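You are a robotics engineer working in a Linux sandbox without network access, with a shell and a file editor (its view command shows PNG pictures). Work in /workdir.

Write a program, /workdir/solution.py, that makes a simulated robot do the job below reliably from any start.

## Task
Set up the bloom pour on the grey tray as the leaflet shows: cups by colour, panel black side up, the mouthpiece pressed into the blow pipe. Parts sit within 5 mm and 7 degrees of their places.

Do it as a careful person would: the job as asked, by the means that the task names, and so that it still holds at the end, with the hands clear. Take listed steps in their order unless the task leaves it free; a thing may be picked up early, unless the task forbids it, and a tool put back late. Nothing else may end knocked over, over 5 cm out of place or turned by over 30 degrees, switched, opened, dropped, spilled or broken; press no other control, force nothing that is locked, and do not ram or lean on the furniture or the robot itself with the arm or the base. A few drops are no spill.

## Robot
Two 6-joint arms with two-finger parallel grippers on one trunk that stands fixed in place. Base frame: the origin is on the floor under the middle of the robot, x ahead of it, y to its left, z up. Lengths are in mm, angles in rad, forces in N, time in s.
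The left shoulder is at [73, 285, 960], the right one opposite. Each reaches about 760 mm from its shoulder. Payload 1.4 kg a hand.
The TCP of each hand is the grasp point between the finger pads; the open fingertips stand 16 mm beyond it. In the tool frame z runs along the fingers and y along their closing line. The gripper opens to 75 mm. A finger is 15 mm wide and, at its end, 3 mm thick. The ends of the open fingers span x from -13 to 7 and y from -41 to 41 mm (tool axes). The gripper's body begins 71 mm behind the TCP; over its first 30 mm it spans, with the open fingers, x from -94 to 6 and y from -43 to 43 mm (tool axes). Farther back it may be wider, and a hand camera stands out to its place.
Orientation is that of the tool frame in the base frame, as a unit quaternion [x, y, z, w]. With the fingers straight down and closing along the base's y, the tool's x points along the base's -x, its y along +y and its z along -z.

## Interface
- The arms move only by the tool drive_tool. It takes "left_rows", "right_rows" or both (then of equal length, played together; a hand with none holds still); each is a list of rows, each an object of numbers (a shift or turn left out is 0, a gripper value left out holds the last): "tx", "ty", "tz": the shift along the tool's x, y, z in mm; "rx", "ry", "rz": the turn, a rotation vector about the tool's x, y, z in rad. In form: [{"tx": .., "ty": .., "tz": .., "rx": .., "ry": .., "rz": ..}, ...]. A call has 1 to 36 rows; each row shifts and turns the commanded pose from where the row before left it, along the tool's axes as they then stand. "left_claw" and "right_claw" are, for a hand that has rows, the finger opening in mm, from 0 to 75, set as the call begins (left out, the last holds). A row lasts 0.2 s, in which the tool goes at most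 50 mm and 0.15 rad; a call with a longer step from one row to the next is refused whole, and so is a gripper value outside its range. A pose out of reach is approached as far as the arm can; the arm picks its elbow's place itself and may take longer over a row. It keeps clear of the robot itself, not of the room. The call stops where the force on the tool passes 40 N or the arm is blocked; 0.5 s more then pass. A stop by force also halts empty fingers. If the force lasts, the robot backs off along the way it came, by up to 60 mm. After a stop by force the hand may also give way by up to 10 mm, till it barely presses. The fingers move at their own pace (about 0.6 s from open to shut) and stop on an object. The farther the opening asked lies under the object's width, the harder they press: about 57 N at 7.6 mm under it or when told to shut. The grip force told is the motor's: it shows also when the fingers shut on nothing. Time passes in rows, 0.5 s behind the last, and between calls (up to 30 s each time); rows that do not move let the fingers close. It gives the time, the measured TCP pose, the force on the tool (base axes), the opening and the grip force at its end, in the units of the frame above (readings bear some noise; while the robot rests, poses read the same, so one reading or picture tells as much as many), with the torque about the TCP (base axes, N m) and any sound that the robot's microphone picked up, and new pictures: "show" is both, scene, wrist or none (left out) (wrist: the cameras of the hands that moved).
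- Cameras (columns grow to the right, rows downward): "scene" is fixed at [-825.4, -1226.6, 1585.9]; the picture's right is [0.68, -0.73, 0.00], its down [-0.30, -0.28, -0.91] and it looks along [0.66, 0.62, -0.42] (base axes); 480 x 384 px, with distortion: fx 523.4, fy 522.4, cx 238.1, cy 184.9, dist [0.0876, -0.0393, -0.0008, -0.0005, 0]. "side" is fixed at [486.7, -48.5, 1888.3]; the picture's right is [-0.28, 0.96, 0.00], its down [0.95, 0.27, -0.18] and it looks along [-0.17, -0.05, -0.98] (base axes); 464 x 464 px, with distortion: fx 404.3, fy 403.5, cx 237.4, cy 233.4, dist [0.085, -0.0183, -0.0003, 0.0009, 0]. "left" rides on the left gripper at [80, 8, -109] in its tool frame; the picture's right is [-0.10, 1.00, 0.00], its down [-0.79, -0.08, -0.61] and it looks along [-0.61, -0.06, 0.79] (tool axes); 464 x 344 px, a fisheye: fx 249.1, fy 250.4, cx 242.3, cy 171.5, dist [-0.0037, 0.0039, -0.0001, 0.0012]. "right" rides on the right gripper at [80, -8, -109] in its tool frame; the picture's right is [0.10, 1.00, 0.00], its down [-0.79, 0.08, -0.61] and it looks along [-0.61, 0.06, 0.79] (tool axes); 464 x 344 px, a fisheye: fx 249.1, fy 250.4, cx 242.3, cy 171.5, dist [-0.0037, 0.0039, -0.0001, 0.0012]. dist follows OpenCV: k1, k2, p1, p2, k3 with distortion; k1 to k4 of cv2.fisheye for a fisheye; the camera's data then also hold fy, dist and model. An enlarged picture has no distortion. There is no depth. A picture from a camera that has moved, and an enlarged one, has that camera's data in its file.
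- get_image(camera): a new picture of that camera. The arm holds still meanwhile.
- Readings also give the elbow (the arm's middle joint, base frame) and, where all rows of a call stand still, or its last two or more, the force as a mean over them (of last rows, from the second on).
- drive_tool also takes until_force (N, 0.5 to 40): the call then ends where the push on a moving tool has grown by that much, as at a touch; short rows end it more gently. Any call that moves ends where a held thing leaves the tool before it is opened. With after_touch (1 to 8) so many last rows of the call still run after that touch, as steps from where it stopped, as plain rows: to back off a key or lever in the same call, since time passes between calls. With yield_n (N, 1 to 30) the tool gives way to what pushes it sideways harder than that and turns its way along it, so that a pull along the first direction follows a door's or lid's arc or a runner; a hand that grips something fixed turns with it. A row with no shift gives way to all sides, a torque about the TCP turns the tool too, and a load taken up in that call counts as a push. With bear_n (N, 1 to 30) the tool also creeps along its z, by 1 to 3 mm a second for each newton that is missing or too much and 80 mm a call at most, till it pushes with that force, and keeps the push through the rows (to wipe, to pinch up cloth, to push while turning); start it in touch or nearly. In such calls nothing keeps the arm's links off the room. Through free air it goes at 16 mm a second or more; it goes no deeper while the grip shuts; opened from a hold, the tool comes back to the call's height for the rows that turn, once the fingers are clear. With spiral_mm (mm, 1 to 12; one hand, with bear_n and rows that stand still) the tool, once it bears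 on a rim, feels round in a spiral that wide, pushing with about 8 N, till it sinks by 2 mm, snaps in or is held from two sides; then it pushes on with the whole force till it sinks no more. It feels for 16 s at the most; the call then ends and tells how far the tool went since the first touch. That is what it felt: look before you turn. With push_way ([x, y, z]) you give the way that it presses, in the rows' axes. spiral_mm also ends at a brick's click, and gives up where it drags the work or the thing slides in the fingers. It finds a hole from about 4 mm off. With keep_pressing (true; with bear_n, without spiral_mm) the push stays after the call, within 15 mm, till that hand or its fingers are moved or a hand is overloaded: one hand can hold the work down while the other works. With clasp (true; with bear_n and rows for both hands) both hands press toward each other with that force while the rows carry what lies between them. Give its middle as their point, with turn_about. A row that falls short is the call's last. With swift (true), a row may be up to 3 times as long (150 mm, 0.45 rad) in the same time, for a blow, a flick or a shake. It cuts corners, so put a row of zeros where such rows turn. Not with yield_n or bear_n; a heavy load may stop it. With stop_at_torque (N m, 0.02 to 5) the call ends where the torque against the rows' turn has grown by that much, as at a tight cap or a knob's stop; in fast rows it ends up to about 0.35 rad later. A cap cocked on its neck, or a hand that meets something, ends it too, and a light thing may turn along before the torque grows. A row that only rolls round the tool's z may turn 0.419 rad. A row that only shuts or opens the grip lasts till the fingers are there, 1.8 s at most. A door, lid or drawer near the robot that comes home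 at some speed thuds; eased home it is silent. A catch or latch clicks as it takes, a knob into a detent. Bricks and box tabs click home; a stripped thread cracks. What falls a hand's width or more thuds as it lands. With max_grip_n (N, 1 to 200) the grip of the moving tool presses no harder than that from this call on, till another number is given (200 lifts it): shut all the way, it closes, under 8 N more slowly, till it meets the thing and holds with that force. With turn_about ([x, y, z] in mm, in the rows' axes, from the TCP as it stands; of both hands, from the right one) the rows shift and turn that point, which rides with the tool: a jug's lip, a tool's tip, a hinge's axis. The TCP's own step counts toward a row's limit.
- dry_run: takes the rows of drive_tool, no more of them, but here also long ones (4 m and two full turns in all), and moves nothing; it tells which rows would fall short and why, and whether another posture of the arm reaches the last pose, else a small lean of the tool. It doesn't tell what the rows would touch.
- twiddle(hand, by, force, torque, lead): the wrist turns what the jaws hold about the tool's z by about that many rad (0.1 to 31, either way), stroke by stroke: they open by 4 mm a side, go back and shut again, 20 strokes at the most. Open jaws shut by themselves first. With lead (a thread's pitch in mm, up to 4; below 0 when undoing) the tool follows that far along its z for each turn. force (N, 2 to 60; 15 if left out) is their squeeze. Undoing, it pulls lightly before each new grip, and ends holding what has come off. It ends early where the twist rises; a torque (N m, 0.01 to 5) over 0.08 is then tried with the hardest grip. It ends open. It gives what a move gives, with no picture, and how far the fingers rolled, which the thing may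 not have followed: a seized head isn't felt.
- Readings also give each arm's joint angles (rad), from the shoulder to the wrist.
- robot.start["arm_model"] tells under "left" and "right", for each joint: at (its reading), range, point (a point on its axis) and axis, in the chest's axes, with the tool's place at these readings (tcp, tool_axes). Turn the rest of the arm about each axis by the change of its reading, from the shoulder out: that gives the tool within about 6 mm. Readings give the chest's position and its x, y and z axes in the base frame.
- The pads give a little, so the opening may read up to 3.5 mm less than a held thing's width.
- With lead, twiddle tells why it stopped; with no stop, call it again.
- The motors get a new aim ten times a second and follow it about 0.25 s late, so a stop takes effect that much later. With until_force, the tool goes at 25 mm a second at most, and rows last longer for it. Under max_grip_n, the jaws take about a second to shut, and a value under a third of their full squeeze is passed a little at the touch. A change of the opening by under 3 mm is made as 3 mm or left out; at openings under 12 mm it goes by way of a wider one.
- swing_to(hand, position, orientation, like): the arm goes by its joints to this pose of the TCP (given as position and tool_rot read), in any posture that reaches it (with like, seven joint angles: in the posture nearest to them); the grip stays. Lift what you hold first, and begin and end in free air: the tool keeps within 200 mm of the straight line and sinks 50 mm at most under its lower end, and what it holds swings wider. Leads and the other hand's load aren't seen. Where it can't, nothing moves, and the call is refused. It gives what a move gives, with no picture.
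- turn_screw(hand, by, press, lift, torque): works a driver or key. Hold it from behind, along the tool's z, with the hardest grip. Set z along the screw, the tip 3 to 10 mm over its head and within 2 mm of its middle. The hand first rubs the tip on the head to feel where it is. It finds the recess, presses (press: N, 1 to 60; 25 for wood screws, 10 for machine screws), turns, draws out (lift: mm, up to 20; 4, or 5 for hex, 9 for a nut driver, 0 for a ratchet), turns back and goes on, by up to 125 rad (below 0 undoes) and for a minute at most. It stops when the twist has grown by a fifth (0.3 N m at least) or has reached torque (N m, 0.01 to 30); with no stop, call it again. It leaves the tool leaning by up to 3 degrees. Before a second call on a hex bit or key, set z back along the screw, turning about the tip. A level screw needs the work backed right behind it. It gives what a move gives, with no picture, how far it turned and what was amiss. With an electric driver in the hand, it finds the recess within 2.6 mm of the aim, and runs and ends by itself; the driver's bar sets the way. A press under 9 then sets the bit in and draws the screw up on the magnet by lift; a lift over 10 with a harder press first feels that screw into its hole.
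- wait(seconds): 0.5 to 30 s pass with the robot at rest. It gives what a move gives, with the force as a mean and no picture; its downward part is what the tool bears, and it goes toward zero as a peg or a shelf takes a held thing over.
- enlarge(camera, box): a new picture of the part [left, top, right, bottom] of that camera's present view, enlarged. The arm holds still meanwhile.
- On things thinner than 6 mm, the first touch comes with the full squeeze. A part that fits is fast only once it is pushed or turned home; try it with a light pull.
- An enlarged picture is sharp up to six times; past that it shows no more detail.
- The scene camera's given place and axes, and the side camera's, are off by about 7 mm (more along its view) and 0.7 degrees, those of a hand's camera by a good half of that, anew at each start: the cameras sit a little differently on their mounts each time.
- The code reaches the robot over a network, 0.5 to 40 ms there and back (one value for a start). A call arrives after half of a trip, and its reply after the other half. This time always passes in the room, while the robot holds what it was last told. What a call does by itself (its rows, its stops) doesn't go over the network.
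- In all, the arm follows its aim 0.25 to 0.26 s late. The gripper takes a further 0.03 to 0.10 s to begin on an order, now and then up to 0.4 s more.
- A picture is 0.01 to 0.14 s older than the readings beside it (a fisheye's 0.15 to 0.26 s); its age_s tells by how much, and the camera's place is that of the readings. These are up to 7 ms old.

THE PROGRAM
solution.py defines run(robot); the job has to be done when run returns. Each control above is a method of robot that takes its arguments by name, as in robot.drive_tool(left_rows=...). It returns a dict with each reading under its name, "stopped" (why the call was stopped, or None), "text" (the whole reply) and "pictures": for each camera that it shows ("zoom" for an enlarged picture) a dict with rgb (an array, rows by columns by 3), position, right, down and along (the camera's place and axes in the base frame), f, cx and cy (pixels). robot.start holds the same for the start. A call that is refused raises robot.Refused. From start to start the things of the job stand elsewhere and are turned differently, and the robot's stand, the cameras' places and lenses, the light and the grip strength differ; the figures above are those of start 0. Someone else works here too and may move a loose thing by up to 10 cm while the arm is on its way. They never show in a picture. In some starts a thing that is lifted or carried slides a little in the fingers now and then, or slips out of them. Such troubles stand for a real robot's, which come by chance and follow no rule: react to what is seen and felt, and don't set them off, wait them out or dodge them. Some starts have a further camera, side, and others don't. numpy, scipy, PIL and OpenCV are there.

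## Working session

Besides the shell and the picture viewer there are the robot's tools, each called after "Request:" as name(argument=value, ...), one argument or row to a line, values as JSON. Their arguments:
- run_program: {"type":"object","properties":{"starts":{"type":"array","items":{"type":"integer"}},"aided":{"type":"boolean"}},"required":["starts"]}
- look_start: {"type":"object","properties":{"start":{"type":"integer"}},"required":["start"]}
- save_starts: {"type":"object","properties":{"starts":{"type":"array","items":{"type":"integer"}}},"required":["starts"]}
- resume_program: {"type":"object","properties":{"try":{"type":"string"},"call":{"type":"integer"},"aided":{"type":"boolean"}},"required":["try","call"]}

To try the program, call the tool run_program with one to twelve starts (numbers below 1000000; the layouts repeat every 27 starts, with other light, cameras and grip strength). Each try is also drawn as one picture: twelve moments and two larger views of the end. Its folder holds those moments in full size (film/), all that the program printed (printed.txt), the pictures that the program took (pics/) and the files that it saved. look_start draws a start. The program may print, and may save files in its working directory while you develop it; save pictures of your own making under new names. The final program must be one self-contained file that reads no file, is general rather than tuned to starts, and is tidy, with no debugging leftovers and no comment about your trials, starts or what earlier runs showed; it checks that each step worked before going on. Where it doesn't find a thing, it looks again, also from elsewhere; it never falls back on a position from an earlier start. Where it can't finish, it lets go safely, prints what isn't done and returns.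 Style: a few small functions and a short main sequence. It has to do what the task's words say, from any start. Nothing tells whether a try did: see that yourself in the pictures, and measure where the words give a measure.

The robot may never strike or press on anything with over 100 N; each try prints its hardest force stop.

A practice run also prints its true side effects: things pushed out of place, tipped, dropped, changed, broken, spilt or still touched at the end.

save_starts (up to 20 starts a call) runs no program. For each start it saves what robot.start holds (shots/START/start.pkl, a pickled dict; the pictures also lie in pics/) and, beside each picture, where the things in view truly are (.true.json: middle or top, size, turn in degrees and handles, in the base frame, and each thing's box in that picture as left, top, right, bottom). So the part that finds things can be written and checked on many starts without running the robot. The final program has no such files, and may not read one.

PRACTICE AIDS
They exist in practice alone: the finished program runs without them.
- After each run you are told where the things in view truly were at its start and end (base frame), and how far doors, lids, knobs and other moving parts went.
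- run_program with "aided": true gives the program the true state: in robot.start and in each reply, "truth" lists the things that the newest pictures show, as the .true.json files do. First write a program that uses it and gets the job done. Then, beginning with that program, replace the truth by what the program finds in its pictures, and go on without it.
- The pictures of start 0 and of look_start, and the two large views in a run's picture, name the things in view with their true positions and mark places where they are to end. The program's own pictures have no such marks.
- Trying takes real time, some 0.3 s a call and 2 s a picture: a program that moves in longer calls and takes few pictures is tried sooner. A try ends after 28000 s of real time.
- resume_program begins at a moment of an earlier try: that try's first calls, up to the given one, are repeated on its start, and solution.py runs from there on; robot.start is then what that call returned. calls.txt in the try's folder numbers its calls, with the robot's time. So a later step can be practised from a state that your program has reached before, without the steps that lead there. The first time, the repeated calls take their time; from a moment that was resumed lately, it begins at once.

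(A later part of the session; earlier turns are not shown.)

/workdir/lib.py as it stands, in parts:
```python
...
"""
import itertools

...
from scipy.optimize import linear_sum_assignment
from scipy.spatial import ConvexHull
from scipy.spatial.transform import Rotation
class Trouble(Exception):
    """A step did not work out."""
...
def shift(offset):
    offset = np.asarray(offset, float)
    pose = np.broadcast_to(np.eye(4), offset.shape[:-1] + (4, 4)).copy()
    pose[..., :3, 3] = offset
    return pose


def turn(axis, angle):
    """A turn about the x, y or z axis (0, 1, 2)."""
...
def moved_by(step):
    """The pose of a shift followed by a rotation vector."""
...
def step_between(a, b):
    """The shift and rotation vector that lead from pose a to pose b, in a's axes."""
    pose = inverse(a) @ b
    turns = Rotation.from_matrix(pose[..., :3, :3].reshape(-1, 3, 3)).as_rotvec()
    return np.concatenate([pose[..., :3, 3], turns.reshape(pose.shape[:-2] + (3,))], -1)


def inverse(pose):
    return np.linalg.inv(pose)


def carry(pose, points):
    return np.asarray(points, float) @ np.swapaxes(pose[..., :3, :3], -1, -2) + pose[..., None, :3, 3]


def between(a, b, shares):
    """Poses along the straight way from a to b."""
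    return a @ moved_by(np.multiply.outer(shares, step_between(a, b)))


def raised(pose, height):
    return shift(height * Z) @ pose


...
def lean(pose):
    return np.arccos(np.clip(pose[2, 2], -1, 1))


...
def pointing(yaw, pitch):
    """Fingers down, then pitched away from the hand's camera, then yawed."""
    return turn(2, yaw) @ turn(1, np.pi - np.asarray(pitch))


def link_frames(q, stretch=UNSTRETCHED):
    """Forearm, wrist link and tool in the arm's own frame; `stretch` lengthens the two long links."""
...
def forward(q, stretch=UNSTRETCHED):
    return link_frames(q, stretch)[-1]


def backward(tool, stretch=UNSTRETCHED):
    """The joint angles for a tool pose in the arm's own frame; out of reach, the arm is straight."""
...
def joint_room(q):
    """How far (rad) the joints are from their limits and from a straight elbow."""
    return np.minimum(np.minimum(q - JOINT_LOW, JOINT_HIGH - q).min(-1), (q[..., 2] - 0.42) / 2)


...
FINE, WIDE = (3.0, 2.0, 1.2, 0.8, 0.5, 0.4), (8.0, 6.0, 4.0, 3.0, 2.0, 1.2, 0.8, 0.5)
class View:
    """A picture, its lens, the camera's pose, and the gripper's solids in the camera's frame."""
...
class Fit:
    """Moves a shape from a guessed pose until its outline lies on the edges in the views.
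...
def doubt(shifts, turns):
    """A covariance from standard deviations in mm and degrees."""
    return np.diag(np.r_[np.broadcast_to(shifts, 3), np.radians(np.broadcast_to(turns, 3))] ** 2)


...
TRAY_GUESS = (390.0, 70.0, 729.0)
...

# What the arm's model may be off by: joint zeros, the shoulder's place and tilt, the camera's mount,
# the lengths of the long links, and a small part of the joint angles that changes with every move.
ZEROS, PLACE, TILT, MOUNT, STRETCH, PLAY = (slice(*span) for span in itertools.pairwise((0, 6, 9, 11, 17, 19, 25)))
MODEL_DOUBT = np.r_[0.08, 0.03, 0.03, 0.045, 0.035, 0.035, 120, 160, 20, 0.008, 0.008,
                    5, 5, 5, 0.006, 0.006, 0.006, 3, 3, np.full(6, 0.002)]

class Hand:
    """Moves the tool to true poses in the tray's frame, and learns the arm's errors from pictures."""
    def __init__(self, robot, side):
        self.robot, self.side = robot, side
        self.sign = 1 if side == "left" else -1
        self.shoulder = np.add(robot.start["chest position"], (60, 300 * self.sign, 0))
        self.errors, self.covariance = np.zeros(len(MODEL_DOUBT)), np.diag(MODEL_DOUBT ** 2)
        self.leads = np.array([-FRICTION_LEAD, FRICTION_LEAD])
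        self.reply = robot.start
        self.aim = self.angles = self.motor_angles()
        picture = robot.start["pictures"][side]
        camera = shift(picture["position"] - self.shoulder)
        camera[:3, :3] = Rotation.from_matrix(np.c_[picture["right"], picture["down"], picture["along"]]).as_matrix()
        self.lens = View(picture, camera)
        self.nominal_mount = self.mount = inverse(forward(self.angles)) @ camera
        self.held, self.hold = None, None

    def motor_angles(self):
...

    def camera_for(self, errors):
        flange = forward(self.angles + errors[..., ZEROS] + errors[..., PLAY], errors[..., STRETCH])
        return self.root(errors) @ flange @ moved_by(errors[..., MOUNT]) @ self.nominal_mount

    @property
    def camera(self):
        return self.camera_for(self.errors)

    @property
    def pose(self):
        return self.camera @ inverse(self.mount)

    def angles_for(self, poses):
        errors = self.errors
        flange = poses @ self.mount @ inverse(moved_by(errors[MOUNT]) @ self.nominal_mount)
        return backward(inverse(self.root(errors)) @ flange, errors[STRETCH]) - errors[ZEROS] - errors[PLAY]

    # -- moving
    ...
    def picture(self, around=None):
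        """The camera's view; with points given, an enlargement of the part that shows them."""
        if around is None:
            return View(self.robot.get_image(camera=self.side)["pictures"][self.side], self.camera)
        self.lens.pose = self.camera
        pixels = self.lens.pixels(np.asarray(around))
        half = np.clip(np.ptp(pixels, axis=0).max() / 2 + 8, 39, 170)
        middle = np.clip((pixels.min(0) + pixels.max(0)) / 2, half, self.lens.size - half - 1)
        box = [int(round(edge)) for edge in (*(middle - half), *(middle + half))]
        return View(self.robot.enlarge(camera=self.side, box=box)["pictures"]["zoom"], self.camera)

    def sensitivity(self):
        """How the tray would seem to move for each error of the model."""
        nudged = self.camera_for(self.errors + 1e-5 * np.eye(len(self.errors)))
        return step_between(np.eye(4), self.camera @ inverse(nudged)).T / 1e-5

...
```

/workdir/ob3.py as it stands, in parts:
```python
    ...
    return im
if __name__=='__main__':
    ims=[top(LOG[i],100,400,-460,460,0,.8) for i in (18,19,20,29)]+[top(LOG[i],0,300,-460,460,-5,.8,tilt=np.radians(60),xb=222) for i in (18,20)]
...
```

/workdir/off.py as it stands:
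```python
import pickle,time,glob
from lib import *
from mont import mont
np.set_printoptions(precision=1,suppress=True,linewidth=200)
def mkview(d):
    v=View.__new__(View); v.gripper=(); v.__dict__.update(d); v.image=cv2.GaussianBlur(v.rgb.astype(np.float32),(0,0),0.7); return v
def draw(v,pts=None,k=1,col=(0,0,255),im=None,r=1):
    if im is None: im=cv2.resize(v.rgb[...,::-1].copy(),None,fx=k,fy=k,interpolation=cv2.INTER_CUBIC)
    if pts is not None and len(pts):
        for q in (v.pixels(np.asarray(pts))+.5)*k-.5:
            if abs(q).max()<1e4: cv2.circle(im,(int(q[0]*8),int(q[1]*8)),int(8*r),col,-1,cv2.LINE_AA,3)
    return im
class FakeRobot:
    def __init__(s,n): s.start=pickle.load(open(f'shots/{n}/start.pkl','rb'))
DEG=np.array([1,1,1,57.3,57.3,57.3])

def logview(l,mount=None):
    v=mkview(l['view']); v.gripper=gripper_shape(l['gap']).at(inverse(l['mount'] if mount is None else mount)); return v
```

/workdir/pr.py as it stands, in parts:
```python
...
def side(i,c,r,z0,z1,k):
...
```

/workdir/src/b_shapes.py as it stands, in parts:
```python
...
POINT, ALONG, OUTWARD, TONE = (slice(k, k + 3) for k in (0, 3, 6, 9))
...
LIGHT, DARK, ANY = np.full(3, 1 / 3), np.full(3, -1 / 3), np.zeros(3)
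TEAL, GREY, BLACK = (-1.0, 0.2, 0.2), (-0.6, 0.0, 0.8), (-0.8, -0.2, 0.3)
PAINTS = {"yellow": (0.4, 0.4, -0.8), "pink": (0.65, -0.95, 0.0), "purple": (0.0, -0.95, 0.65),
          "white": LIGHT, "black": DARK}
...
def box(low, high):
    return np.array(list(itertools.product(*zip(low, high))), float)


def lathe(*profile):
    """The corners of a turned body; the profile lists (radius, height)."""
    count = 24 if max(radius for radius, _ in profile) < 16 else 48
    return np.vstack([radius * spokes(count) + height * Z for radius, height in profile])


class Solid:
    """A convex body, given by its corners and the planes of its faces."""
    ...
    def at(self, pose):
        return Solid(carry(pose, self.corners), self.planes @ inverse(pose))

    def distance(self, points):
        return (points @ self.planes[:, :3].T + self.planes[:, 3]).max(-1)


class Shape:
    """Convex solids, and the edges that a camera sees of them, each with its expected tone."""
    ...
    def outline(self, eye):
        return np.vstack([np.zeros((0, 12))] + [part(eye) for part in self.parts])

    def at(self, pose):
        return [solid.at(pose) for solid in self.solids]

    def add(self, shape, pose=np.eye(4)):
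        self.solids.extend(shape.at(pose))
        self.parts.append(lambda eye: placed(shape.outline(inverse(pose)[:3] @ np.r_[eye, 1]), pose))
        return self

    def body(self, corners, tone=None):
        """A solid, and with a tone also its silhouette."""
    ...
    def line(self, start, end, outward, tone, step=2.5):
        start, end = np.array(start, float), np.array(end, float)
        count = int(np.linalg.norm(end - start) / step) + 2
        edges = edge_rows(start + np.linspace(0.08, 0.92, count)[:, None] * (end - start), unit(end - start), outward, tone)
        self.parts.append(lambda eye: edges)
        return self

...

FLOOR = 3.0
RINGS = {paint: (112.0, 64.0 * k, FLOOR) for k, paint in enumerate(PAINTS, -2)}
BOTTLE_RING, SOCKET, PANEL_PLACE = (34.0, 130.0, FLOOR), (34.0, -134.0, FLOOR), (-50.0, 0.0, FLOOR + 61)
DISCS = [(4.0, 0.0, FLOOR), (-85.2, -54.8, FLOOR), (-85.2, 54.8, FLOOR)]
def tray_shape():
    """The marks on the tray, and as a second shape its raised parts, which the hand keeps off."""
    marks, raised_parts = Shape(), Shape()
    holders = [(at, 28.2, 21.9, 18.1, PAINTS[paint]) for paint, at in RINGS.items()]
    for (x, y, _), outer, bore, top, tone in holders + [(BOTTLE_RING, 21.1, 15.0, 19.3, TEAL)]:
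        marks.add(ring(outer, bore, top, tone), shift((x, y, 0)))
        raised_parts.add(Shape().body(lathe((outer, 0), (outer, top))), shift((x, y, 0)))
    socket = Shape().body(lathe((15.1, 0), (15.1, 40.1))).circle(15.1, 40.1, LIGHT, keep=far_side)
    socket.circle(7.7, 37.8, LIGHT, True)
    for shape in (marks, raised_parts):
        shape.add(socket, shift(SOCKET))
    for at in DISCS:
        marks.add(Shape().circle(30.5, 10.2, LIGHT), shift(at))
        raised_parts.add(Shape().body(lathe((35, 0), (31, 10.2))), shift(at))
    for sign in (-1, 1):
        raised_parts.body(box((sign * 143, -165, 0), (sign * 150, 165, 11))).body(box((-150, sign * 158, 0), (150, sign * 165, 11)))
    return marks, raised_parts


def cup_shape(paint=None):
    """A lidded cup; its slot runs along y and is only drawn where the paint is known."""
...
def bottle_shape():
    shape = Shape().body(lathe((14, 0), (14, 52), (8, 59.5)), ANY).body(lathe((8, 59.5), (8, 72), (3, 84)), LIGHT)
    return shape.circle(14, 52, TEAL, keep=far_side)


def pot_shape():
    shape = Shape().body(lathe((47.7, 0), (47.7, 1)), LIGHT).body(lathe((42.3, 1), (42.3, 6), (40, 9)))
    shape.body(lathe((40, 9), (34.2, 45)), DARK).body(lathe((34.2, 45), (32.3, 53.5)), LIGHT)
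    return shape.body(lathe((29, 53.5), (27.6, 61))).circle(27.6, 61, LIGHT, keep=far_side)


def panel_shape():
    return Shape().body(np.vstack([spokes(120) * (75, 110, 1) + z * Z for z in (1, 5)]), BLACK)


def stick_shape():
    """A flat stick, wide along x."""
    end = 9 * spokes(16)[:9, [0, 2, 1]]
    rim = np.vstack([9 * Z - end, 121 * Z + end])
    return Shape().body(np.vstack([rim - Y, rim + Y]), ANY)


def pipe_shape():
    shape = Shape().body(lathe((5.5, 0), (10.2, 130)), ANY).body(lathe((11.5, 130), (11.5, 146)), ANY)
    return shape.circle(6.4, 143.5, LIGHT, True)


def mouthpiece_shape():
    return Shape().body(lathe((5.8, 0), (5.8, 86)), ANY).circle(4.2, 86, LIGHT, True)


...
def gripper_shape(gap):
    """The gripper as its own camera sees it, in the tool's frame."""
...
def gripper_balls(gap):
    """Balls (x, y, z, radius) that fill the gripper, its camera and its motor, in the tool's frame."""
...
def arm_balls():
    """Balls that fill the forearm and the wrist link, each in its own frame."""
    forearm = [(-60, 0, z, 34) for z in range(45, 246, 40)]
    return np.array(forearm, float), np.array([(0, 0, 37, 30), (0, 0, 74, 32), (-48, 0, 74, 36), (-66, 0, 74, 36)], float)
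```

View /workdir/v/a.png

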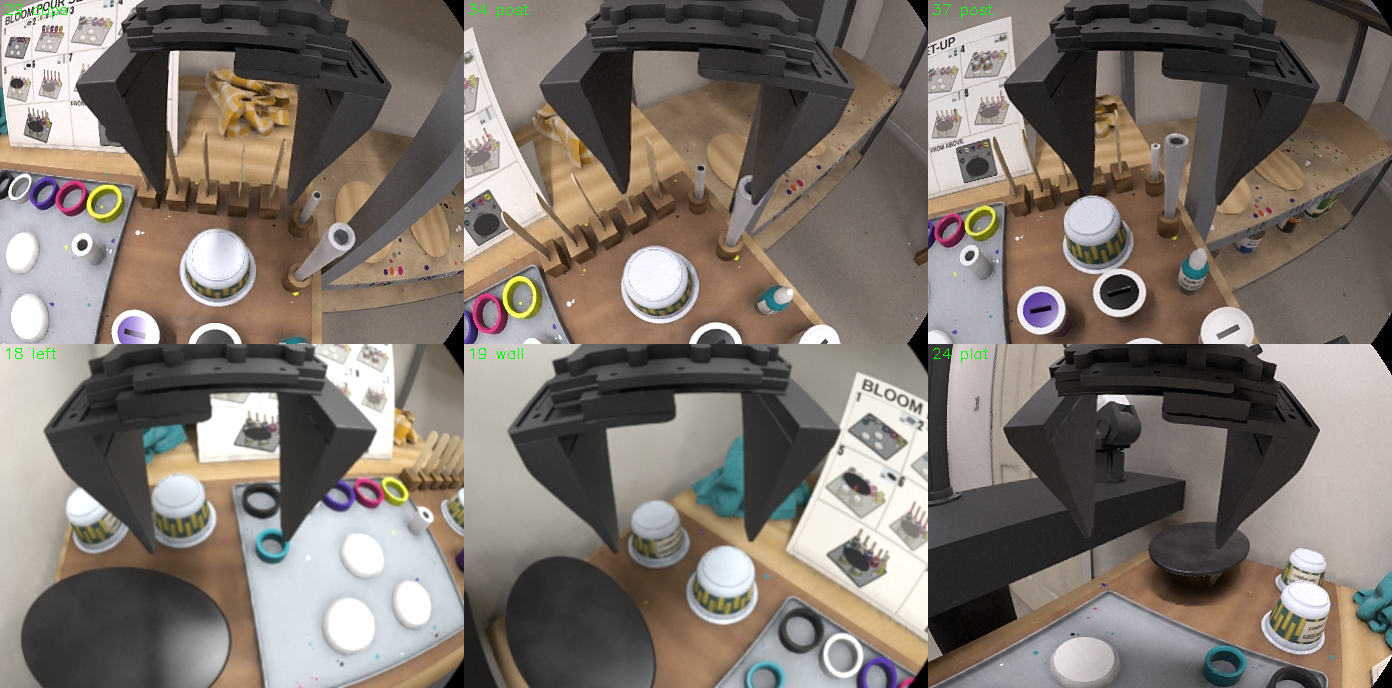

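```bash
cd /workdir && cat fg3.py; python - <<'E'
import json,glob,numpy as np,pickle
offs={0:(0,0),5:(0,0),10:(0,0),11:(0,0),12:(0,0),18:(0,0),1:(100,150),4:(100,150),14:(100,150),2:(0,50),13:(0,50),19:(0,50),3:(50,0),15:(50,0),6:(100,100),8:(100,100),16:(100,100),7:(50,50),9:(50,50),17:(50,50)}
for n in range(20):
    T={}
    for f in glob.glob(f'shots/{n}/pics/*.true.json'):
        for t in json.load(open(f))['things']:
            T[(t['name'],tuple(t['centre']))]=t
    o=np.array([342+offs[n][0],offs[n][1]])
    s=[]
    for (k,c),t in sorted(T.items()):
        if 'stick' in k or 'pipe' in k or 'panel' in k: continue
        nm=k.split()[1][:3] if 'cup' in k else k.split()[1][:3]
        s.append(f"{nm}({c[0]-o[0]:.0f},{c[1]-o[1]:.0f},{t['yaw']:.0f})")
    print(n,offs[n],' '.join(s))
E
```

```text
from off import *
np.set_printoptions(precision=2,suppress=True,linewidth=200)
LOG=pickle.load(open('runs/011_start18/log.pkl','rb'))[0]
def fingers(p,gap):
    u0,u1,z1,u2,xc,xd,zt,go=p; S=Shape()
    def ln(a,b,o,n):
        a,b=np.array(a,float),np.array(b,float); e=edge_rows(a+np.linspace(.08,.92,n)[:,None]*(b-a),unit(b-a),np.array(o,float),DARK); S.parts.append(lambda eye:e)
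    for s in (-1,1):
        def P(x,u,z): return (x,s*(gap/2+go+u),z)
        ln(P(7,u0,16),P(7,u1,z1),(0,s,0),12); ln(P(7,u1,z1),P(7,u2,-50),(0,s,0),16)
        ln(P(xc,0,16),P(xd,0,-40),(-1,0,0),24)
        if gap>30: ln(P(7,0,16),P(xc,0,16),(0,0,1),6)
        ln(P(7,0,zt),P(7,2,zt),(0,0,1),3)
    return S
G=[]
for ix in ((15,16,17),(26,27,28)):
    g=[]
    for i in ix: v=mkview(LOG[i]['view']); v.pose=LOG[i]['mount']; g.append((v,LOG[i]['gap']))
    G.append(g)
for n in list(range(20))+list(range(27,47)):
    r=FakeRobot(n)
    for side in ('left','right'):
        h=Hand(r,side); v=h.lens; v.pose=h.nominal_mount; G.append([(v,75.)])
p=np.array([2.4,8.4,-11,23.5,-2,-44,16,0.]); PR=doubt(3,0.3)
def about(g): return shift(g[0][0].pose[:3,3])
st=np.zeros((len(G),6))
def pose(g,s): return about(g)@moved_by(s)@inverse(about(g))
for it,sp in enumerate((4,4,3,2,1.5,1,.7,.5,.5,.5,.5)):
    A=np.diag(1/np.array([1,1,3,3,3,5,.01,.5])**2); b=np.zeros(8); K=[]; res=[]
    for k,g in enumerate(G):
        Js,Jp,r,w=[],[],[],[]
        for v,gap in g:
            e=fingers(p,gap).outline(None); T=pose(g,st[k]); pts=carry(T,e[:,POINT]); ok=v.holds(v.pixels(pts))
            width=max(1,sp*v.focal[0]/130); off,found,ac=v.find_edges(placed(e,T),width); u=v.pixels(pts)
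            Js.append(((v.pixels(carry(pose(g,st[k]+1e-4*np.eye(6)),e[:,POINT]))-u)*ac).sum(-1).T/1e-4)
            Jp.append(np.stack([((v.pixels(carry(T,fingers(p+1e-4*d,gap).outline(None)[:,POINT]))-u)*ac).sum(-1)/1e-4 for d in np.eye(8)],1))
            r.append(off); w.append(ok*found/(1+(off/(.7*width))**2)**2/(1+1.5*width**2))
        Js,Jp,r,w=map(np.concatenate,(Js,Jp,r,w)); res.append(np.sqrt((w*r*r).sum()/w.sum()))
        Hs=Js.T@(Js*w[:,None])+np.linalg.inv(PR); Hsp=Js.T@(Jp*w[:,None]); gs=Js.T@(w*r)-np.linalg.inv(PR)@st[k]
        K.append((Hs,Hsp,gs)); A+=Jp.T@(Jp*w[:,None])-Hsp.T@np.linalg.solve(Hs,Hsp); b+=Jp.T@(w*r)-Hsp.T@np.linalg.solve(Hs,gs)
    dp=np.linalg.solve(A,b)*(it>1); p=p+dp
    for k,(Hs,Hsp,gs) in enumerate(K): st[k]+=np.linalg.solve(Hs,gs-Hsp@dp)
    print(p,np.array(res[:2]),np.median(res))
T=np.array([pose(g,s)[:3,3] for g,s in zip(G,st)])
print(st[:2]*DEG,T[:2]); print('tcp shift mean',T[2:].mean(0),np.median(T[2:],0),T[2:].std(0),(st[2:]*DEG).mean(0),(st[2:]*DEG).std(0)); print(T[2+36:2+38])
ims=[draw(v,carry(pose(g,s),fingers(p,gap).outline(None)[:,POINT]),r=1) for g,s in zip(G[:2],st) for v,gap in g]
mont(ims,'v/a.png',3,0.9)
0 (0, 0) bot(-16,-403,-24) bla(-50,-308,-90) pin(-125,-308,-90) pur(-50,-228,-90) whi(-122,-404,-76) yel(-125,-228,-90) pot(45,-300,-80) pot(100,362,180) pot(130,236,-101)
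1 (100, 150) bot(45,-213,91) bla(-50,-308,-90) pin(-125,-308,-90) pur(-50,-228,-90) whi(-125,-388,-90) yel(-125,-228,-90) pot(45,-300,-80) pot(100,237,-130) pot(125,375,175)
2 (0, 50) bot(-20,-417,-68) bla(-50,-308,-90) pin(-147,-296,-167) pur(-50,-228,-90) whi(-125,-388,-90) yel(-125,-228,-90) pot(45,-300,-80) pot(100,237,-130) pot(100,362,180)
3 (50, 0) bot(-53,-405,118) bla(-50,-308,-90) pin(-125,-308,-90) pur(-50,-228,-90) whi(-120,-411,-5) yel(-125,-228,-90) pot(45,-300,-80) pot(100,237,-130) pot(100,362,180)
4 (100, 150) bot(79,-215,91) bla(-50,-308,-90) pin(-125,-308,-90) pur(-50,-228,-90) whi(-147,-392,81) yel(-125,-228,-90) pot(45,-300,-80) pot(100,237,-130) pot(100,362,180)
5 (0, 0) bot(-51,-404,-168) bla(-50,-308,-90) pin(-125,-308,-90) pur(-50,-228,-90) whi(-129,-409,-137) yel(-125,-228,-90) pot(45,-300,-80) pot(85,244,14) pot(100,362,180)
6 (100, 100) bot(-20,-388,22) bla(-50,-308,-90) pin(-137,-300,-17) pur(-50,-228,-90) whi(-149,-372,92) yel(-125,-228,-90) pot(43,-279,-11) pot(80,377,73) pot(100,237,-130)
7 (50, 50) bot(-62,-408,100) bla(-50,-308,-90) pin(-125,-308,-90) pur(-50,-228,-90) whi(-151,-376,93) yel(-125,-228,-90) pot(45,-300,-80) pot(100,237,-130) pot(100,362,180)
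8 (100, 100) bot(-50,-388,-90) bla(-50,-308,-90) pin(-125,-308,-90) pur(-50,-228,-90) whi(-125,-388,-90) yel(-125,-228,-90) pot(45,-300,-80) pot(100,237,-130) pot(100,362,180)
9 (50, 50) bot(-58,-377,-96) bla(-50,-308,-90) pin(-125,-308,-90) pur(-50,-228,-90) whi(-125,-388,-90) yel(-125,-228,-90) pot(45,-300,-80) pot(100,362,180) pot(149,244,-89)
10 (0, 0) bot(54,-213,-8) bla(-50,-308,-90) pin(-125,-308,-90) pur(-50,-228,-90) whi(-125,-388,-90) yel(-125,-228,-90) pot(45,-300,-80) pot(85,377,15) pot(115,247,-106)
11 (0, 0) bot(-50,-388,-90) bla(-50,-308,-90) pin(-125,-308,-90) pur(-50,-228,-90) whi(-125,-388,-90) yel(-115,-210,174) pot(45,-300,-80) pot(80,237,-158) pot(100,362,180)
12 (0, 0) bot(-48,-411,-117) bla(-50,-308,-90) pin(-125,-308,-90) pur(-50,-228,-90) whi(-125,-388,-90) yel(-127,-210,173) pot(45,-300,-80) pot(74,375,84) pot(142,242,-105)
13 (0, 50) bot(-50,-388,-90) bla(-50,-308,-90) pin(-125,-308,-90) pur(-50,-228,-90) whi(-125,-388,-90) yel(-125,-228,-90) pot(45,-300,-80) pot(100,237,-130) pot(100,362,180)
14 (100, 150) bot(-21,-410,-168) bla(-50,-308,-90) pin(-125,-308,-90) pur(-50,-228,-90) whi(-135,-400,138) yel(-125,-228,-90) pot(45,-300,-80) pot(100,237,-130) pot(100,362,180)
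15 (50, 0) bot(-28,-386,24) bla(-50,-308,-90) pin(-137,-299,110) pur(-50,-228,-90) whi(-125,-388,-90) yel(-143,-220,67) pot(45,-300,-80) pot(100,237,-130) pot(100,362,180)
16 (100, 100) bot(-30,-407,-45) bla(-50,-308,-90) pin(-125,-308,-90) pur(-50,-228,-90) whi(-129,-379,81) yel(-125,-228,-90) pot(45,-300,-80) pot(100,237,-130) pot(100,362,180)
17 (50, 50) bot(-15,-416,77) bla(-50,-308,-90) pin(-125,-308,-90) pur(-50,-228,-90) whi(-125,-388,-90) yel(-125,-228,-90) pot(45,-300,-80) pot(100,237,-130) pot(100,362,180)
18 (0, 0) bot(-50,-388,-90) bla(-50,-308,-90) pin(-125,-308,-90) pur(-50,-228,-90) whi(-125,-388,-90) yel(-131,-219,116) pot(45,-300,-80) pot(100,237,-130) pot(100,362,180)
19 (0, 50) bot(-50,-388,-90) bla(-50,-308,-90) pin(-125,-308,-90) pur(-50,-228,-90) whi(-125,-388,-90) yel(-125,-228,-90) pot(45,-300,-80) pot(100,237,-130) pot(144,376,-74)
```

```bash
cd /workdir && python - <<'E'
import re
s=open('src/b_shapes.py').read()
s=s.replace('''    for sign in (-1, 1):
        raised_parts.body(box((sign * 143, -165, 0), (sign * 150, 165, 11))).body(box((-150, sign * 158, 0), (150, sign * 165, 11)))
    return marks, raised_parts
''','''    for x, out in ((150.6, 1), (-154.0, -1)):
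        marks.line((x, -160, RIM), (x, 160, RIM), out * X, GREY, 12).line((-150, 167.6 * out, RIM), (147, 167.6 * out, RIM), out * Y, GREY, 12)
        raised_parts.body(box((x, -168, 0), (x - 8 * out, 168, RIM))).body(box((-154, 168 * out, 0), (151, 160 * out, RIM)))
    return marks, raised_parts
''').replace("FLOOR = 3.0\n","FLOOR, RIM = 3.0, 10.5\n")
open('src/b_shapes.py','w').write(s)

s=open('src/d_hand.py').read()
s=s.replace("self.nominal_mount = self.mount = inverse","self.mount = inverse")
s=s.replace('''    def camera_for(self, errors):
        flange = forward(self.angles + errors[..., ZEROS] + errors[..., PLAY], errors[..., STRETCH])
        return self.root(errors) @ flange @ moved_by(errors[..., MOUNT]) @ self.nominal_mount

    @property
    def camera(self):
        return self.camera_for(self.errors)

    @property
    def pose(self):
        return self.camera @ inverse(self.mount)

    def angles_for(self, poses):
        errors = self.errors
        flange = poses @ self.mount @ inverse(moved_by(errors[MOUNT]) @ self.nominal_mount)
        return backward(inverse(self.root(errors)) @ flange, errors[STRETCH]) - errors[ZEROS] - errors[PLAY]
''','''    def pose_for(self, errors):
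        flange = forward(self.angles + errors[..., ZEROS] + errors[..., PLAY], errors[..., STRETCH])
        return self.root(errors) @ flange @ moved_by(errors[..., FLANGE])

    @property
    def pose(self):
        return self.pose_for(self.errors)

    @property
    def camera(self):
        return self.pose @ self.mount

    def angles_for(self, poses):
        errors = self.errors
        flange = inverse(self.root(errors)) @ poses @ inverse(moved_by(errors[FLANGE]))
        return backward(flange, errors[STRETCH]) - errors[ZEROS] - errors[PLAY]

    def balls(self, poses, gap):
        """Centres and radii of balls that fill the gripper and the lower arm at these tool poses."""
        links = link_frames(self.angles_for(poses) + self.errors[ZEROS])[:2]
        frames, groups = [poses, *(self.root(self.errors) @ link for link in links)], [gripper_balls(gap), *arm_balls()]
        centres = np.concatenate([carry(frame, group[:, :3]) for frame, group in zip(frames, groups)], -2)
        return centres, np.vstack(groups)[:, 3]
''')
s=s.replace("ZEROS, PLACE, TILT, MOUNT,","ZEROS, PLACE, TILT, FLANGE,").replace("the camera's mount,","the gripper's seat,")
s=s.replace("5, 5, 5, 0.006, 0.006, 0.006, 3, 3","2, 2, 3, 0.006, 0.006, 0.006, 3, 3")
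s=s.replace('''        nudged = self.camera_for(self.errors + 1e-5 * np.eye(len(self.errors)))
        return step_between(np.eye(4), self.camera @ inverse(nudged)).T / 1e-5''','''        nudged = self.pose_for(self.errors + 1e-5 * np.eye(len(self.errors)))
        return step_between(np.eye(4), self.pose @ inverse(nudged)).T / 1e-5''')
s=s.replace('''        if around is None:
            return View(self.robot.get_image(camera=self.side)["pictures"][self.side], self.camera)
''','''        gripper = gripper_shape(self.gap).at(inverse(self.mount))
        if around is None:
            return View(self.robot.get_image(camera=self.side)["pictures"][self.side], self.camera, gripper)
''').replace('''["pictures"]["zoom"], self.camera)
''','''["pictures"]["zoom"], self.camera, gripper)

    def find_fingers(self):
        """Measures where the camera sits on the gripper."""
        for around in (None, box((-15, -30, -10), (7, 30, 16))):
            view = self.picture(None if around is None else carry(self.pose, around))
            view.pose, view.gripper = np.eye(4), ()
            fingers = Shape().add(gripper_shape(self.gap), inverse(self.mount))
            fit = Fit([view], fingers, np.eye(4), doubt(3, 0.3), (), (4, 4, 3, 2, 1.5, 1, 0.7, 0.5) if around is None else FINE[2:])
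            self.mount = self.mount @ inverse(fit.pose)
''')
s=s.replace("        self.held, self.hold = None, None\n","        self.held, self.hold = None, None\n")
open('src/d_hand.py','w').write(s)
E
cat > src/e_bench.py <<'E'
# ---------------------------------------------------------------- the parts and the ways to grasp them

ALL_ROUND = np.radians(np.arange(0, 360, 15))


def grasps_from_above(heights, pitches, yaws=ALL_ROUND):
    """Grasps as (tool in the thing's frame, how the thing tips as the fingers shut, cost)."""
    return [(shift(height * Z) @ pointing(yaw, np.radians(pitch)), np.eye(4), abs(pitch) / 10 + rank)
            for rank, height in enumerate(heights) for pitch in pitches for yaw in yaws]


def grasps_at_rim():
    """The panel by its faces; the lower finger may lift the near end off the stand."""
    grasps = []
    for angle, skew, roll, tip in itertools.product(range(0, 360, 10), (-15, 0, 15), (-90, 90), (0, 8, 12, 16)):
        if abs(np.sin(np.radians(angle))) > 0.8:
            rim = (75, 110, 0) * turn(2, np.radians(angle))[:3, 0]
            inward = turn(2, np.arctan2(-rim[1], -rim[0]) + np.radians(skew))
            tool = shift(rim + 3 * Z) @ inward @ shift(18 * X) @ pointing(0, np.pi / 2) @ turn(2, np.radians(roll))
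            hinge = inward @ shift(42 * X)
            grasps.append((tool, hinge @ turn(1, np.radians(tip)) @ inverse(hinge), (tip + abs(skew) / 2) / 5))
    return grasps


@dataclass
class Kind:
    """Lengths: `lift` frees it from any holder, `back` frees the fingers from it."""
    name: str
    shape: Shape
    grasps: list
    width: float
    force: float
    lift: float
    back: float
    round: bool = True
    holder: Shape = None

    def __post_init__(self):
        self.tools, self.tips, self.costs = (np.array(column) for column in zip(*self.grasps))
        self.corners = np.vstack([solid.corners for solid in self.shape.solids])
        self.skin = np.vstack([self.shape.outline(eye)[::6, POINT] for eye in 900 * (np.eye(3) + 0.1)])
        self.opening, self.release = min(75, self.width + 18), min(75, self.width + 10)


def round_holder(radius, top):
    return Shape().body(lathe((radius, 0), (radius, top)), ANY)


CUP = Kind("cup", cup_shape(), grasps_from_above([44], range(0, 51, 10)), 50, 14, 35, 45, False)
BOTTLE = Kind("bottle", bottle_shape(), grasps_from_above([42], range(0, 51, 10)), 28, 14, 35, 70)
POT = Kind("pot", pot_shape(), grasps_from_above([61], range(0, 41, 10)), 66, 14, 35, 45)
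PANEL = Kind("panel", panel_shape(), grasps_at_rim(), 6, 200, 45, 50, False, Shape().body(box((-50, -45, -55), (50, 45, 0))))
PANEL.opening, PANEL.release = 70, 30
STICK = Kind("stick", stick_shape(), grasps_from_above([88, 100], range(-20, 71, 10), (0, np.pi)), 2, 200, 48, 70, False,
             Shape().body(box((-19, -13, 0), (19, 13, 30)), ANY))
PIPE = Kind("pipe", pipe_shape(), grasps_from_above([137], range(0, 61, 10)), 23, 30, 55, 45, True, round_holder(15, 36))
MOUTHPIECE = Kind("mouthpiece", mouthpiece_shape(), grasps_from_above([70], range(0, 61, 10)), 11.6, 200, 50, 50, True,
                  round_holder(13.7, 31))


class Thing:
    def __init__(self, kind, pose):
        self.kind, self.shape, self.paint, self.place = kind, kind.shape, None, None
        self.put(pose)

    def put(self, pose):
        self.pose, self.solids = pose, self.shape.at(pose)

    def __str__(self):
        return f"{self.paint} {self.kind.name}" if self.paint else self.kind.name


# ---------------------------------------------------------------- the bench, and free ways over it

BOARD = np.array([175.0, 415.0, 0.0])
AMPLE, TIGHT = 16.0, 3.0


def surroundings():
    """The board, the side wall, the post, the leaflet with the shelf behind it, and the cloths."""
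    boxes = [((-200, -900, -60), (600, 900, 0)), ((-600, 440, -60), (600, 600, 900)), ((50, -500, 0), (100, -451, 900)),
             ((210, 215, 0), (500, 440, 95)), ((265, -500, 0), (500, -200, 95))]
    leaflet = [(x, y, z) for x, z in ((212, 0), (212, 10), (420, 370), (600, 370), (600, 0)) for y in (-215, 215)]
    return [Solid(box(*corners)) for corners in boxes] + [Solid(np.array(leaflet, float))]


class Bench:
    """What is known of the things and obstacles, and the two hands that work among them."""

    def __init__(self, hands):
        self.hands, self.things = hands, []
        self.marks, raised_parts = tray_shape()
        self.fixtures, self.room = list(raised_parts.solids), surroundings()
        self.holders = []
        self.unexplored = [Solid(box(-BOARD, BOARD + 140 * Z))]
        self.random = np.random.default_rng(0)

    def all(self, kind):
        return [thing for thing in self.things if thing.kind is kind]

    def solids(self, *without):
        things = [thing for thing in self.things if thing not in without]
        return [solid for thing in things for solid in thing.solids] + self.holders

    def obstacles(self, hand, *without):
        other = next(each for each in self.hands if each is not hand)
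        centres, radii = other.balls(other.pose, other.gap)
        other_arm = Solid((centres[:, None] + (radii[:, None, None] + 15) * np.vstack([np.eye(3), -np.eye(3)])).reshape(-1, 3))
        platform = Solid(box((-300, -430, 797), (170, 430, 867)) - hand.shoulder).at(hand.root(hand.errors))
        return self.solids(hand.held, *without) + self.fixtures + self.room + self.unexplored + [other_arm, platform]

    def slack(self, hand, poses, gap, obstacles, load=None):
        """The room (mm) that each tool pose leaves to obstacles and to the limits of the joints."""
        slack = np.minimum(AMPLE, 70 * joint_room(hand.angles_for(poses)))
        reachable = slack > -TIGHT
        if not reachable.any():
            return slack
        centres, radii = hand.balls(poses[reachable], gap)
        radii = radii + np.clip(radii - 8, 0, 4)
        if load is not None:
            centres, radii = np.hstack([centres, carry(poses[reachable], load)]), np.r_[radii, np.zeros(len(load))]
        free = np.full(centres.shape[:2], AMPLE)
        low, high = centres - (radii + AMPLE)[:, None], centres + (radii + AMPLE)[:, None]
        lowest, highest = low.min(1), high.max(1)
        for solid in obstacles:
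            rows = np.flatnonzero(((lowest < solid.high) & (highest > solid.low)).all(1))
            if len(rows):
                row, ball = np.nonzero(((low[rows] < solid.high) & (high[rows] > solid.low)).all(2))
                near = rows[row], ball
                free[near] = np.minimum(free[near], solid.distance(centres[near]) - radii[ball])
        slack[reachable] = np.minimum(slack[reachable], free.min(1))
        return slack

    def stations(self, hand, ends):
        """Poses that a way between two ends may pass through, none tilted otherwise than the ends."""
        poses = [raised(end, height) for end in ends for height in (30, 70, 120)]
        root = hand.root(hand.errors)
        swings = hand.angles_for(np.array(ends))[:, 0]
        for k in range(160):
            end, swing = ends[k % 2], self.random.uniform(swings.min() - 0.2, swings.max() + 0.2)
            pose = turn(2, swing - swings[k % 2] + self.random.normal(0, 0.7)) @ end
            pose[:3, 3] = (root @ turn(2, swing) @ shift((self.random.uniform(220, 520), 0, self.random.uniform(-110, 60))))[:3, 3]
            poses.append(pose)
        return np.array(poses)

    def route(self, hand, goal):
        """The shortest way found to the goal, through stations; legs are checked as they are needed."""
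        load = None if hand.held is None else carry(hand.hold, hand.held.kind.skin)
        obstacles, ends = self.obstacles(hand), np.array([hand.pose, goal])
        at_ends = self.slack(hand, ends, hand.gap, obstacles, load)

        def free(poses):
            away = np.linalg.norm(poses[:, None, :3, 3] - ends[:, :3, 3], axis=2)
            wanted = np.minimum((at_ends + 0.1 * away).min(1), AMPLE - 2) - 1
            return self.slack(hand, poses, hand.gap, obstacles, load) >= wanted

        def passable(a, b):
            poses = between(nodes[a], nodes[b], np.linspace(0, 1, int(lengths[a, b] / 14) + 2))
            return np.abs(np.diff(hand.angles_for(poses), axis=0)).max() < 0.4 and free(poses).all()

        stations = self.stations(hand, ends)
        nodes = np.vstack([ends, stations[free(stations)][:40]])
        steps = step_between(nodes[:, None], nodes[None])
        lengths = np.linalg.norm(steps[..., :3], axis=2) + 150 * np.linalg.norm(steps[..., 3:], axis=2) + 20
        checked = set()
        while (before := dijkstra(lengths, indices=0, return_predecessors=True)[1])[1] >= 0:
            way = [1]
            while way[0]:
                way.insert(0, before[way[0]])
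            blocked = next((leg for leg in itertools.pairwise(way) if leg not in checked and not (checked.add(leg) or passable(*leg))), None)
            if blocked is None:
                return nodes[way[1:]]
            lengths[blocked] = lengths[blocked[::-1]] = np.inf
        raise Trouble(f"the {hand.side} arm finds no free way")
E
cat > src/g_plan.py <<'E'
# ---------------------------------------------------------------- choosing hand and grasp

@dataclass
class Plan:
    """`grasp` indexes the kind's grasps; `spin` turns the thing about its axis at the goal."""
    score: float
    hand: Hand
    thing: Thing
    grasp: int
    spin: float


def stroke_slack(bench, hand, thing, tools, gap, height):
    """The room for coming down by `height` to each tool pose, and for backing out along the fingers."""
    kind = thing.kind
    poses = [tools, tools @ shift(-kind.back / 2 * Z), tools @ shift(-kind.back * Z), raised(tools, height / 2), raised(tools, height)]
    obstacles = bench.obstacles(hand, thing)
    slack = np.full(len(tools), AMPLE)
    for each in poses:
        open_ = slack > 0
        slack[open_] = np.minimum(slack[open_], bench.slack(hand, each[open_], gap, obstacles))
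    return slack


def pick_slack(bench, hand, thing):
    kind = thing.kind
    return stroke_slack(bench, hand, thing, thing.pose @ kind.tips @ kind.tools, kind.opening, kind.lift)


def best_plan(bench, hand, thing, goal, depth, picking=None):
    """The roomiest and most upright way for this hand to bring the thing to the goal, if there is one."""
    kind = thing.kind
    picking = pick_slack(bench, hand, thing) if picking is None else picking
    grasps = np.flatnonzero(picking >= TIGHT)
    if not len(grasps):
        return None
    spins = np.linspace(0, 2 * np.pi, 8 if kind.round else 2, endpoint=False)
    tools = goal @ turn(2, spins)[:, None] @ kind.tools[grasps]
    placing = stroke_slack(bench, hand, thing, tools.reshape(-1, 4, 4), kind.release, depth + HOVER).reshape(len(spins), -1)
    rolls = np.abs(hand.angles_for(tools)[..., 5]) + np.abs(hand.angles_for(thing.pose @ kind.tools[grasps])[:, 5])
    worst = np.minimum(picking[grasps], placing)
    scores = np.where(worst >= TIGHT, 0.7 * worst + 0.15 * (picking[grasps] + placing) - kind.costs[grasps] - 0.5 * rolls, -np.inf)
    spin, grasp = np.unravel_index(scores.argmax(), scores.shape)
    return Plan(scores.max(), hand, thing, grasps[grasp], spins[spin]) if np.isfinite(scores.max()) else None


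HOVER = 18.0
E
sed -i 's/^import itertools$/import itertools\nfrom dataclasses import dataclass/; s/^from scipy.spatial import ConvexHull/from scipy.sparse.csgraph import dijkstra\nfrom scipy.spatial import ConvexHull/' src/a_geometry.py
cat > build.py <<'E'
import glob,sys
src='\n\n'.join(open(f).read().rstrip()+'\n' for f in sorted(glob.glob('src/[a-z]_*.py')))
open('lib.py','w').write(src)
open('solution.py','w').write((src+'\n\n'+''.join(open(f).read() for f in sys.argv[1:])).rstrip()+'\n')
E
cat > lay.py <<'E'
from off import *
import json
OFFS={0:(0,0),5:(0,0),10:(0,0),11:(0,0),12:(0,0),18:(0,0),1:(100,150),4:(100,150),14:(100,150),2:(0,50),13:(0,50),19:(0,50),3:(50,0),15:(50,0),6:(100,100),8:(100,100),16:(100,100),7:(50,50),9:(50,50),17:(50,50)}
def truth(n):
    T={}
    for f in glob.glob(f'shots/{n}/pics/*.true.json'):
        for t in json.load(open(f))['things']: T[(t['name'],tuple(t['centre']))]=t
    o=np.array([342+OFFS[n%27][0],OFFS[n%27][1],0]); out=[]
    for (k,c),t in sorted(T.items()):
        p=np.array(c)-o; p[2]=0; kind=[K for K in (CUP,BOTTLE,POT,PANEL,STICK,PIPE) if K.name in k][0]
        yaw=np.radians(t['yaw'])+(np.pi/2 if kind in (CUP,PANEL) else 0)
        if kind is PANEL: p[2]=55
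        th=Thing(kind,shift(p)@turn(2,yaw))
        if kind is CUP: th.paint=k.split()[1]
        out.append(th)
    for K,ps in ((STICK,[(141,-195-41*k,0) for k in range(5)]),(PIPE,[(35,-395,0)]),(MOUTHPIECE,[(110,-400,0)])):
        out=[t for t in out if t.kind is not K]+[Thing(K,shift(p)) for p in ps]
    return out
def fake(n,off=None):
    r=FakeRobot(n); hands=[Hand(r,s) for s in ('left','right')]; off=OFFS[n%27] if off is None else off
    for h in hands:
        h.errors[PLACE]=np.array(TRAY_GUESS)-(342+off[0],off[1],729); h.reply=dict(h.reply); park(h)
    b=Bench(hands); b.things=truth(n); b.unexplored=[]
    for t in b.things:
        if t.kind.holder: b.holders+=t.kind.holder.at(t.pose)
    return b
def park(h): h.angles=h.angles_for(h.root(h.errors)@shift((220,0,60))@pointing(0,np.radians(25)))
E
cat > pl.py <<'E'
from lay import *
import sys
def desc(p):
    T=p.thing.pose@p.thing.kind.tools[p.grasp]; pitch=np.degrees(np.arccos(-T[2,2])); y=T[:3,1] if p.thing.kind is not PANEL else np.cross(Z,T[:3,2])
    return f"{p.hand.side[0]}{p.thing.paint[:2] if p.thing.paint else ''}[{p.score:.0f} y{np.degrees(np.arctan2(-y[0],y[1])):.0f} p{pitch if p.thing.kind is not PANEL else np.degrees(lean(PANEL.tips[p.grasp])):.0f}]"
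def sim(b,p,goal,depth):
    h,t=p.hand,p.thing; k=t.kind; tool=t.pose@k.tips[p.grasp]@k.tools[p.grasp]; s=''
    for o in b.hands:
        if o is not h: park(o)
    h.reply[f'{h.side}_finger_gap']=k.opening
    try: s+=str(len(b.route(h,tool@shift(-k.back*Z))))
    except Trouble: s+='!ROUTE1'
    h.angles=h.angles_for(raised(tool,k.lift)); h.held,h.hold=t,inverse(k.tools[p.grasp]); h.reply[f'{h.side}_finger_gap']=k.width
    g=goal@turn(2,p.spin)
    try: s+=str(len(b.route(h,raised(g@k.tools[p.grasp],depth+HOVER))))
    except Trouble: s+='!ROUTE2'
    h.held=None; t.put(g); t.place=goal; h.angles=h.angles_for(g@k.tools[p.grasp]@shift(-k.back*Z)); h.reply[f'{h.side}_finger_gap']=k.release
    return s
def plans(b,pairs,depth):
    out=[]
    for h in b.hands:
        o=[x for x in b.hands if x is not h][0]; q=o.angles; park(o); cache={}
        for t,g in pairs:
            if t not in cache: cache[t]=pick_slack(b,h,t)
            p=best_plan(b,h,t,g,depth,cache[t])
            if p: out.append((p,g))
        o.angles=q
    return out
def job(n,off=None):
    b=fake(n,off); t0=time.time(); print(n,off or OFFS[n])
    steps=[(CUP,[shift(RINGS[p]) for p in PAINTS],15),(BOTTLE,[shift(BOTTLE_RING)],17),(POT,[shift(d) for d in DISCS],10),(PANEL,[shift(PANEL_PLACE)],0),(STICK,[shift(RINGS[p])@shift(2*Z)@turn(2,np.pi/2) for p in PAINTS],48),(PIPE,[shift(SOCKET)],40),(MOUTHPIECE,[shift(SOCKET)@shift(128*Z)],18)]
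    for kind,goals,depth in steps:
        s=[]; todo=list(range(len(goals)))
        while todo:
            pairs=[(t,goals[i]) for t in b.all(kind) if t.place is None for i in todo if kind is not CUP or t.paint==list(PAINTS)[i]]
            ps=plans(b,pairs,depth)
            if not ps: s.append(f'NONE{todo}'); break
            if kind is STICK:
                best=[max([x for x in ps if x[1] is goals[i]],key=lambda x:x[0].score,default=None) for i in todo]
                p,g=min([x for x in best if x],key=lambda x:x[0].score)
            else: p,g=max(ps,key=lambda x:x[0].score)
            i=[i for i in todo if goals[i] is g][0]; todo.remove(i)
            s.append(desc(p)+(f'{p.thing.pose[1,3]:.0f}>{i}:' if len(goals)>1 and kind is not CUP else '')+sim(b,p,g,depth))
        print('  ',kind.name,' '.join(s))
    print('  t',round(time.time()-t0))
if __name__=='__main__':
    for a in sys.argv[1:]:
        a=[int(x) for x in a.split(',')]; job(a[0],tuple(a[1:]) or None)
E
python build.py && python pl.py 0 4 6 3 2 7
```

```text
0 (0, 0)
   cup rpu[11 y-60 p0]12 rye[4 y30 p0]12 rbl[4 y60 p30]22 NONE[1, 3]
   bottle r[5 y36 p50]32
   pot l[16 y4 p0]236>1:12 l[16 y-15 p0]362>2:22 r[14 y-5 p20]-300>0:12
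   panel NONE[0]
   stick r[4 y-0 p20]-318>2:12 l[-1 y-0 p70]-195>4:12 r[6 y-0 p30]-359>3:12 r[5 y-0 p10]-277>1:22 r[14 y-0 p10]-236>0:12
   pipe r[15 y45 p0]11
   mouthpiece r[11 y-90 p40]22
  t 3
4 (100, 150)
   cup lpu[10 y60 p0]12 lbl[9 y-15 p30]12 lpi[10 y-60 p20]13 lye[9 y-75 p30]12 lwh[3 y-114 p40]23
   bottle l[6 y-29 p50]22
   pot l[15 y95 p0]237>1:23 l[12 y75 p30]362>0:23 r[12 y-20 p30]-300>2:1!ROUTE2
   panel NONE[0]
   stick l[3 y-0 p60]-195>2:12 NONE[0, 1, 3, 4]
   pipe r[11 y-60 p40]11
   mouthpiece r[6 y-30 p60]22
  t 3
6 (100, 100)
   cup lpu[10 y-45 p20]13 lye[9 y-60 p40]22 lbl[4 y-60 p40]22 rpi[3 y-62 p30]13 rwh[-1 y62 p50]22
   bottle r[6 y-8 p50]22
   pot l[15 y80 p0]237>2:14 r[15 y124 p0]-279>1:12 l[11 y73 p40]377>0:13
   panel NONE[0]
   stick l[-0 y-0 p60]-195>3:12 NONE[0, 1, 2, 4]
   pipe r[11 y-60 p40]11
   mouthpiece r[6 y-30 p60]22
  t 3
3 (50, 0)
   cup rpu[10 y45 p20]12 rye[12 y75 p0]12 rpi[6 y105 p0]12 rbl[3 y45 p40]22 NONE[3]
   bottle r[6 y28 p30]21
   pot l[16 y-10 p0]237>1:13 l[16 y-15 p0]362>2:23 r[14 y-5 p20]-300>0:12
   panel NONE[0]
   stick r[3 y-0 p50]-195>2:12 r[1 y-0 p40]-318>3:12 r[9 y-0 p20]-359>1:22 r[5 y-0 p10]-277>0:12 NONE[4]
   pipe r[15 y45 p0]11
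   mouthpiece r[11 y-60 p50]22
  t 3
2 (0, 50)
   cup rbl[8 y75 p40]22 rpu[8 y-30 p0]12 rye[4 y30 p0]13 rpi[3 y13 p0]22 NONE[3]
   bottle r[5 y52 p50]22
   pot l[16 y5 p0]237>2:12 l[16 y-15 p0]362>1:13 r[14 y-5 p20]-300>0:12
   panel NONE[0]
   stick l[4 y-0 p60]-195>2:12 r[2 y-0 p40]-359>3:13 l[-0 y-0 p60]-236>4:12 r[4 y-0 p60]-277>1:12 r[14 y-0 p10]-318>0:21
   pipe r[16 y45 p0]11
   mouthpiece r[11 y-90 p40]22
  t 3
7 (50, 50)
   cup rye[10 y120 p0]13 lpu[9 y-45 p30]12 rpi[6 y105 p0]12 rbl[6 y60 p50]22 NONE[3]
   bottle r[6 y55 p40]21
   pot l[16 y5 p0]237>1:13 l[15 y-15 p0]362>2:12 r[14 y-5 p20]-300>0:12
   panel NONE[0]
   stick l[4 y-0 p60]-195>4:12 r[3 y-0 p30]-359>1:12 r[1 y-0 p40]-318>2:12 r[4 y-0 p20]-277>0:22 NONE[3]
   pipe r[15 y45 p0]11
   mouthpiece r[11 y-60 p50]22
  t 3
```

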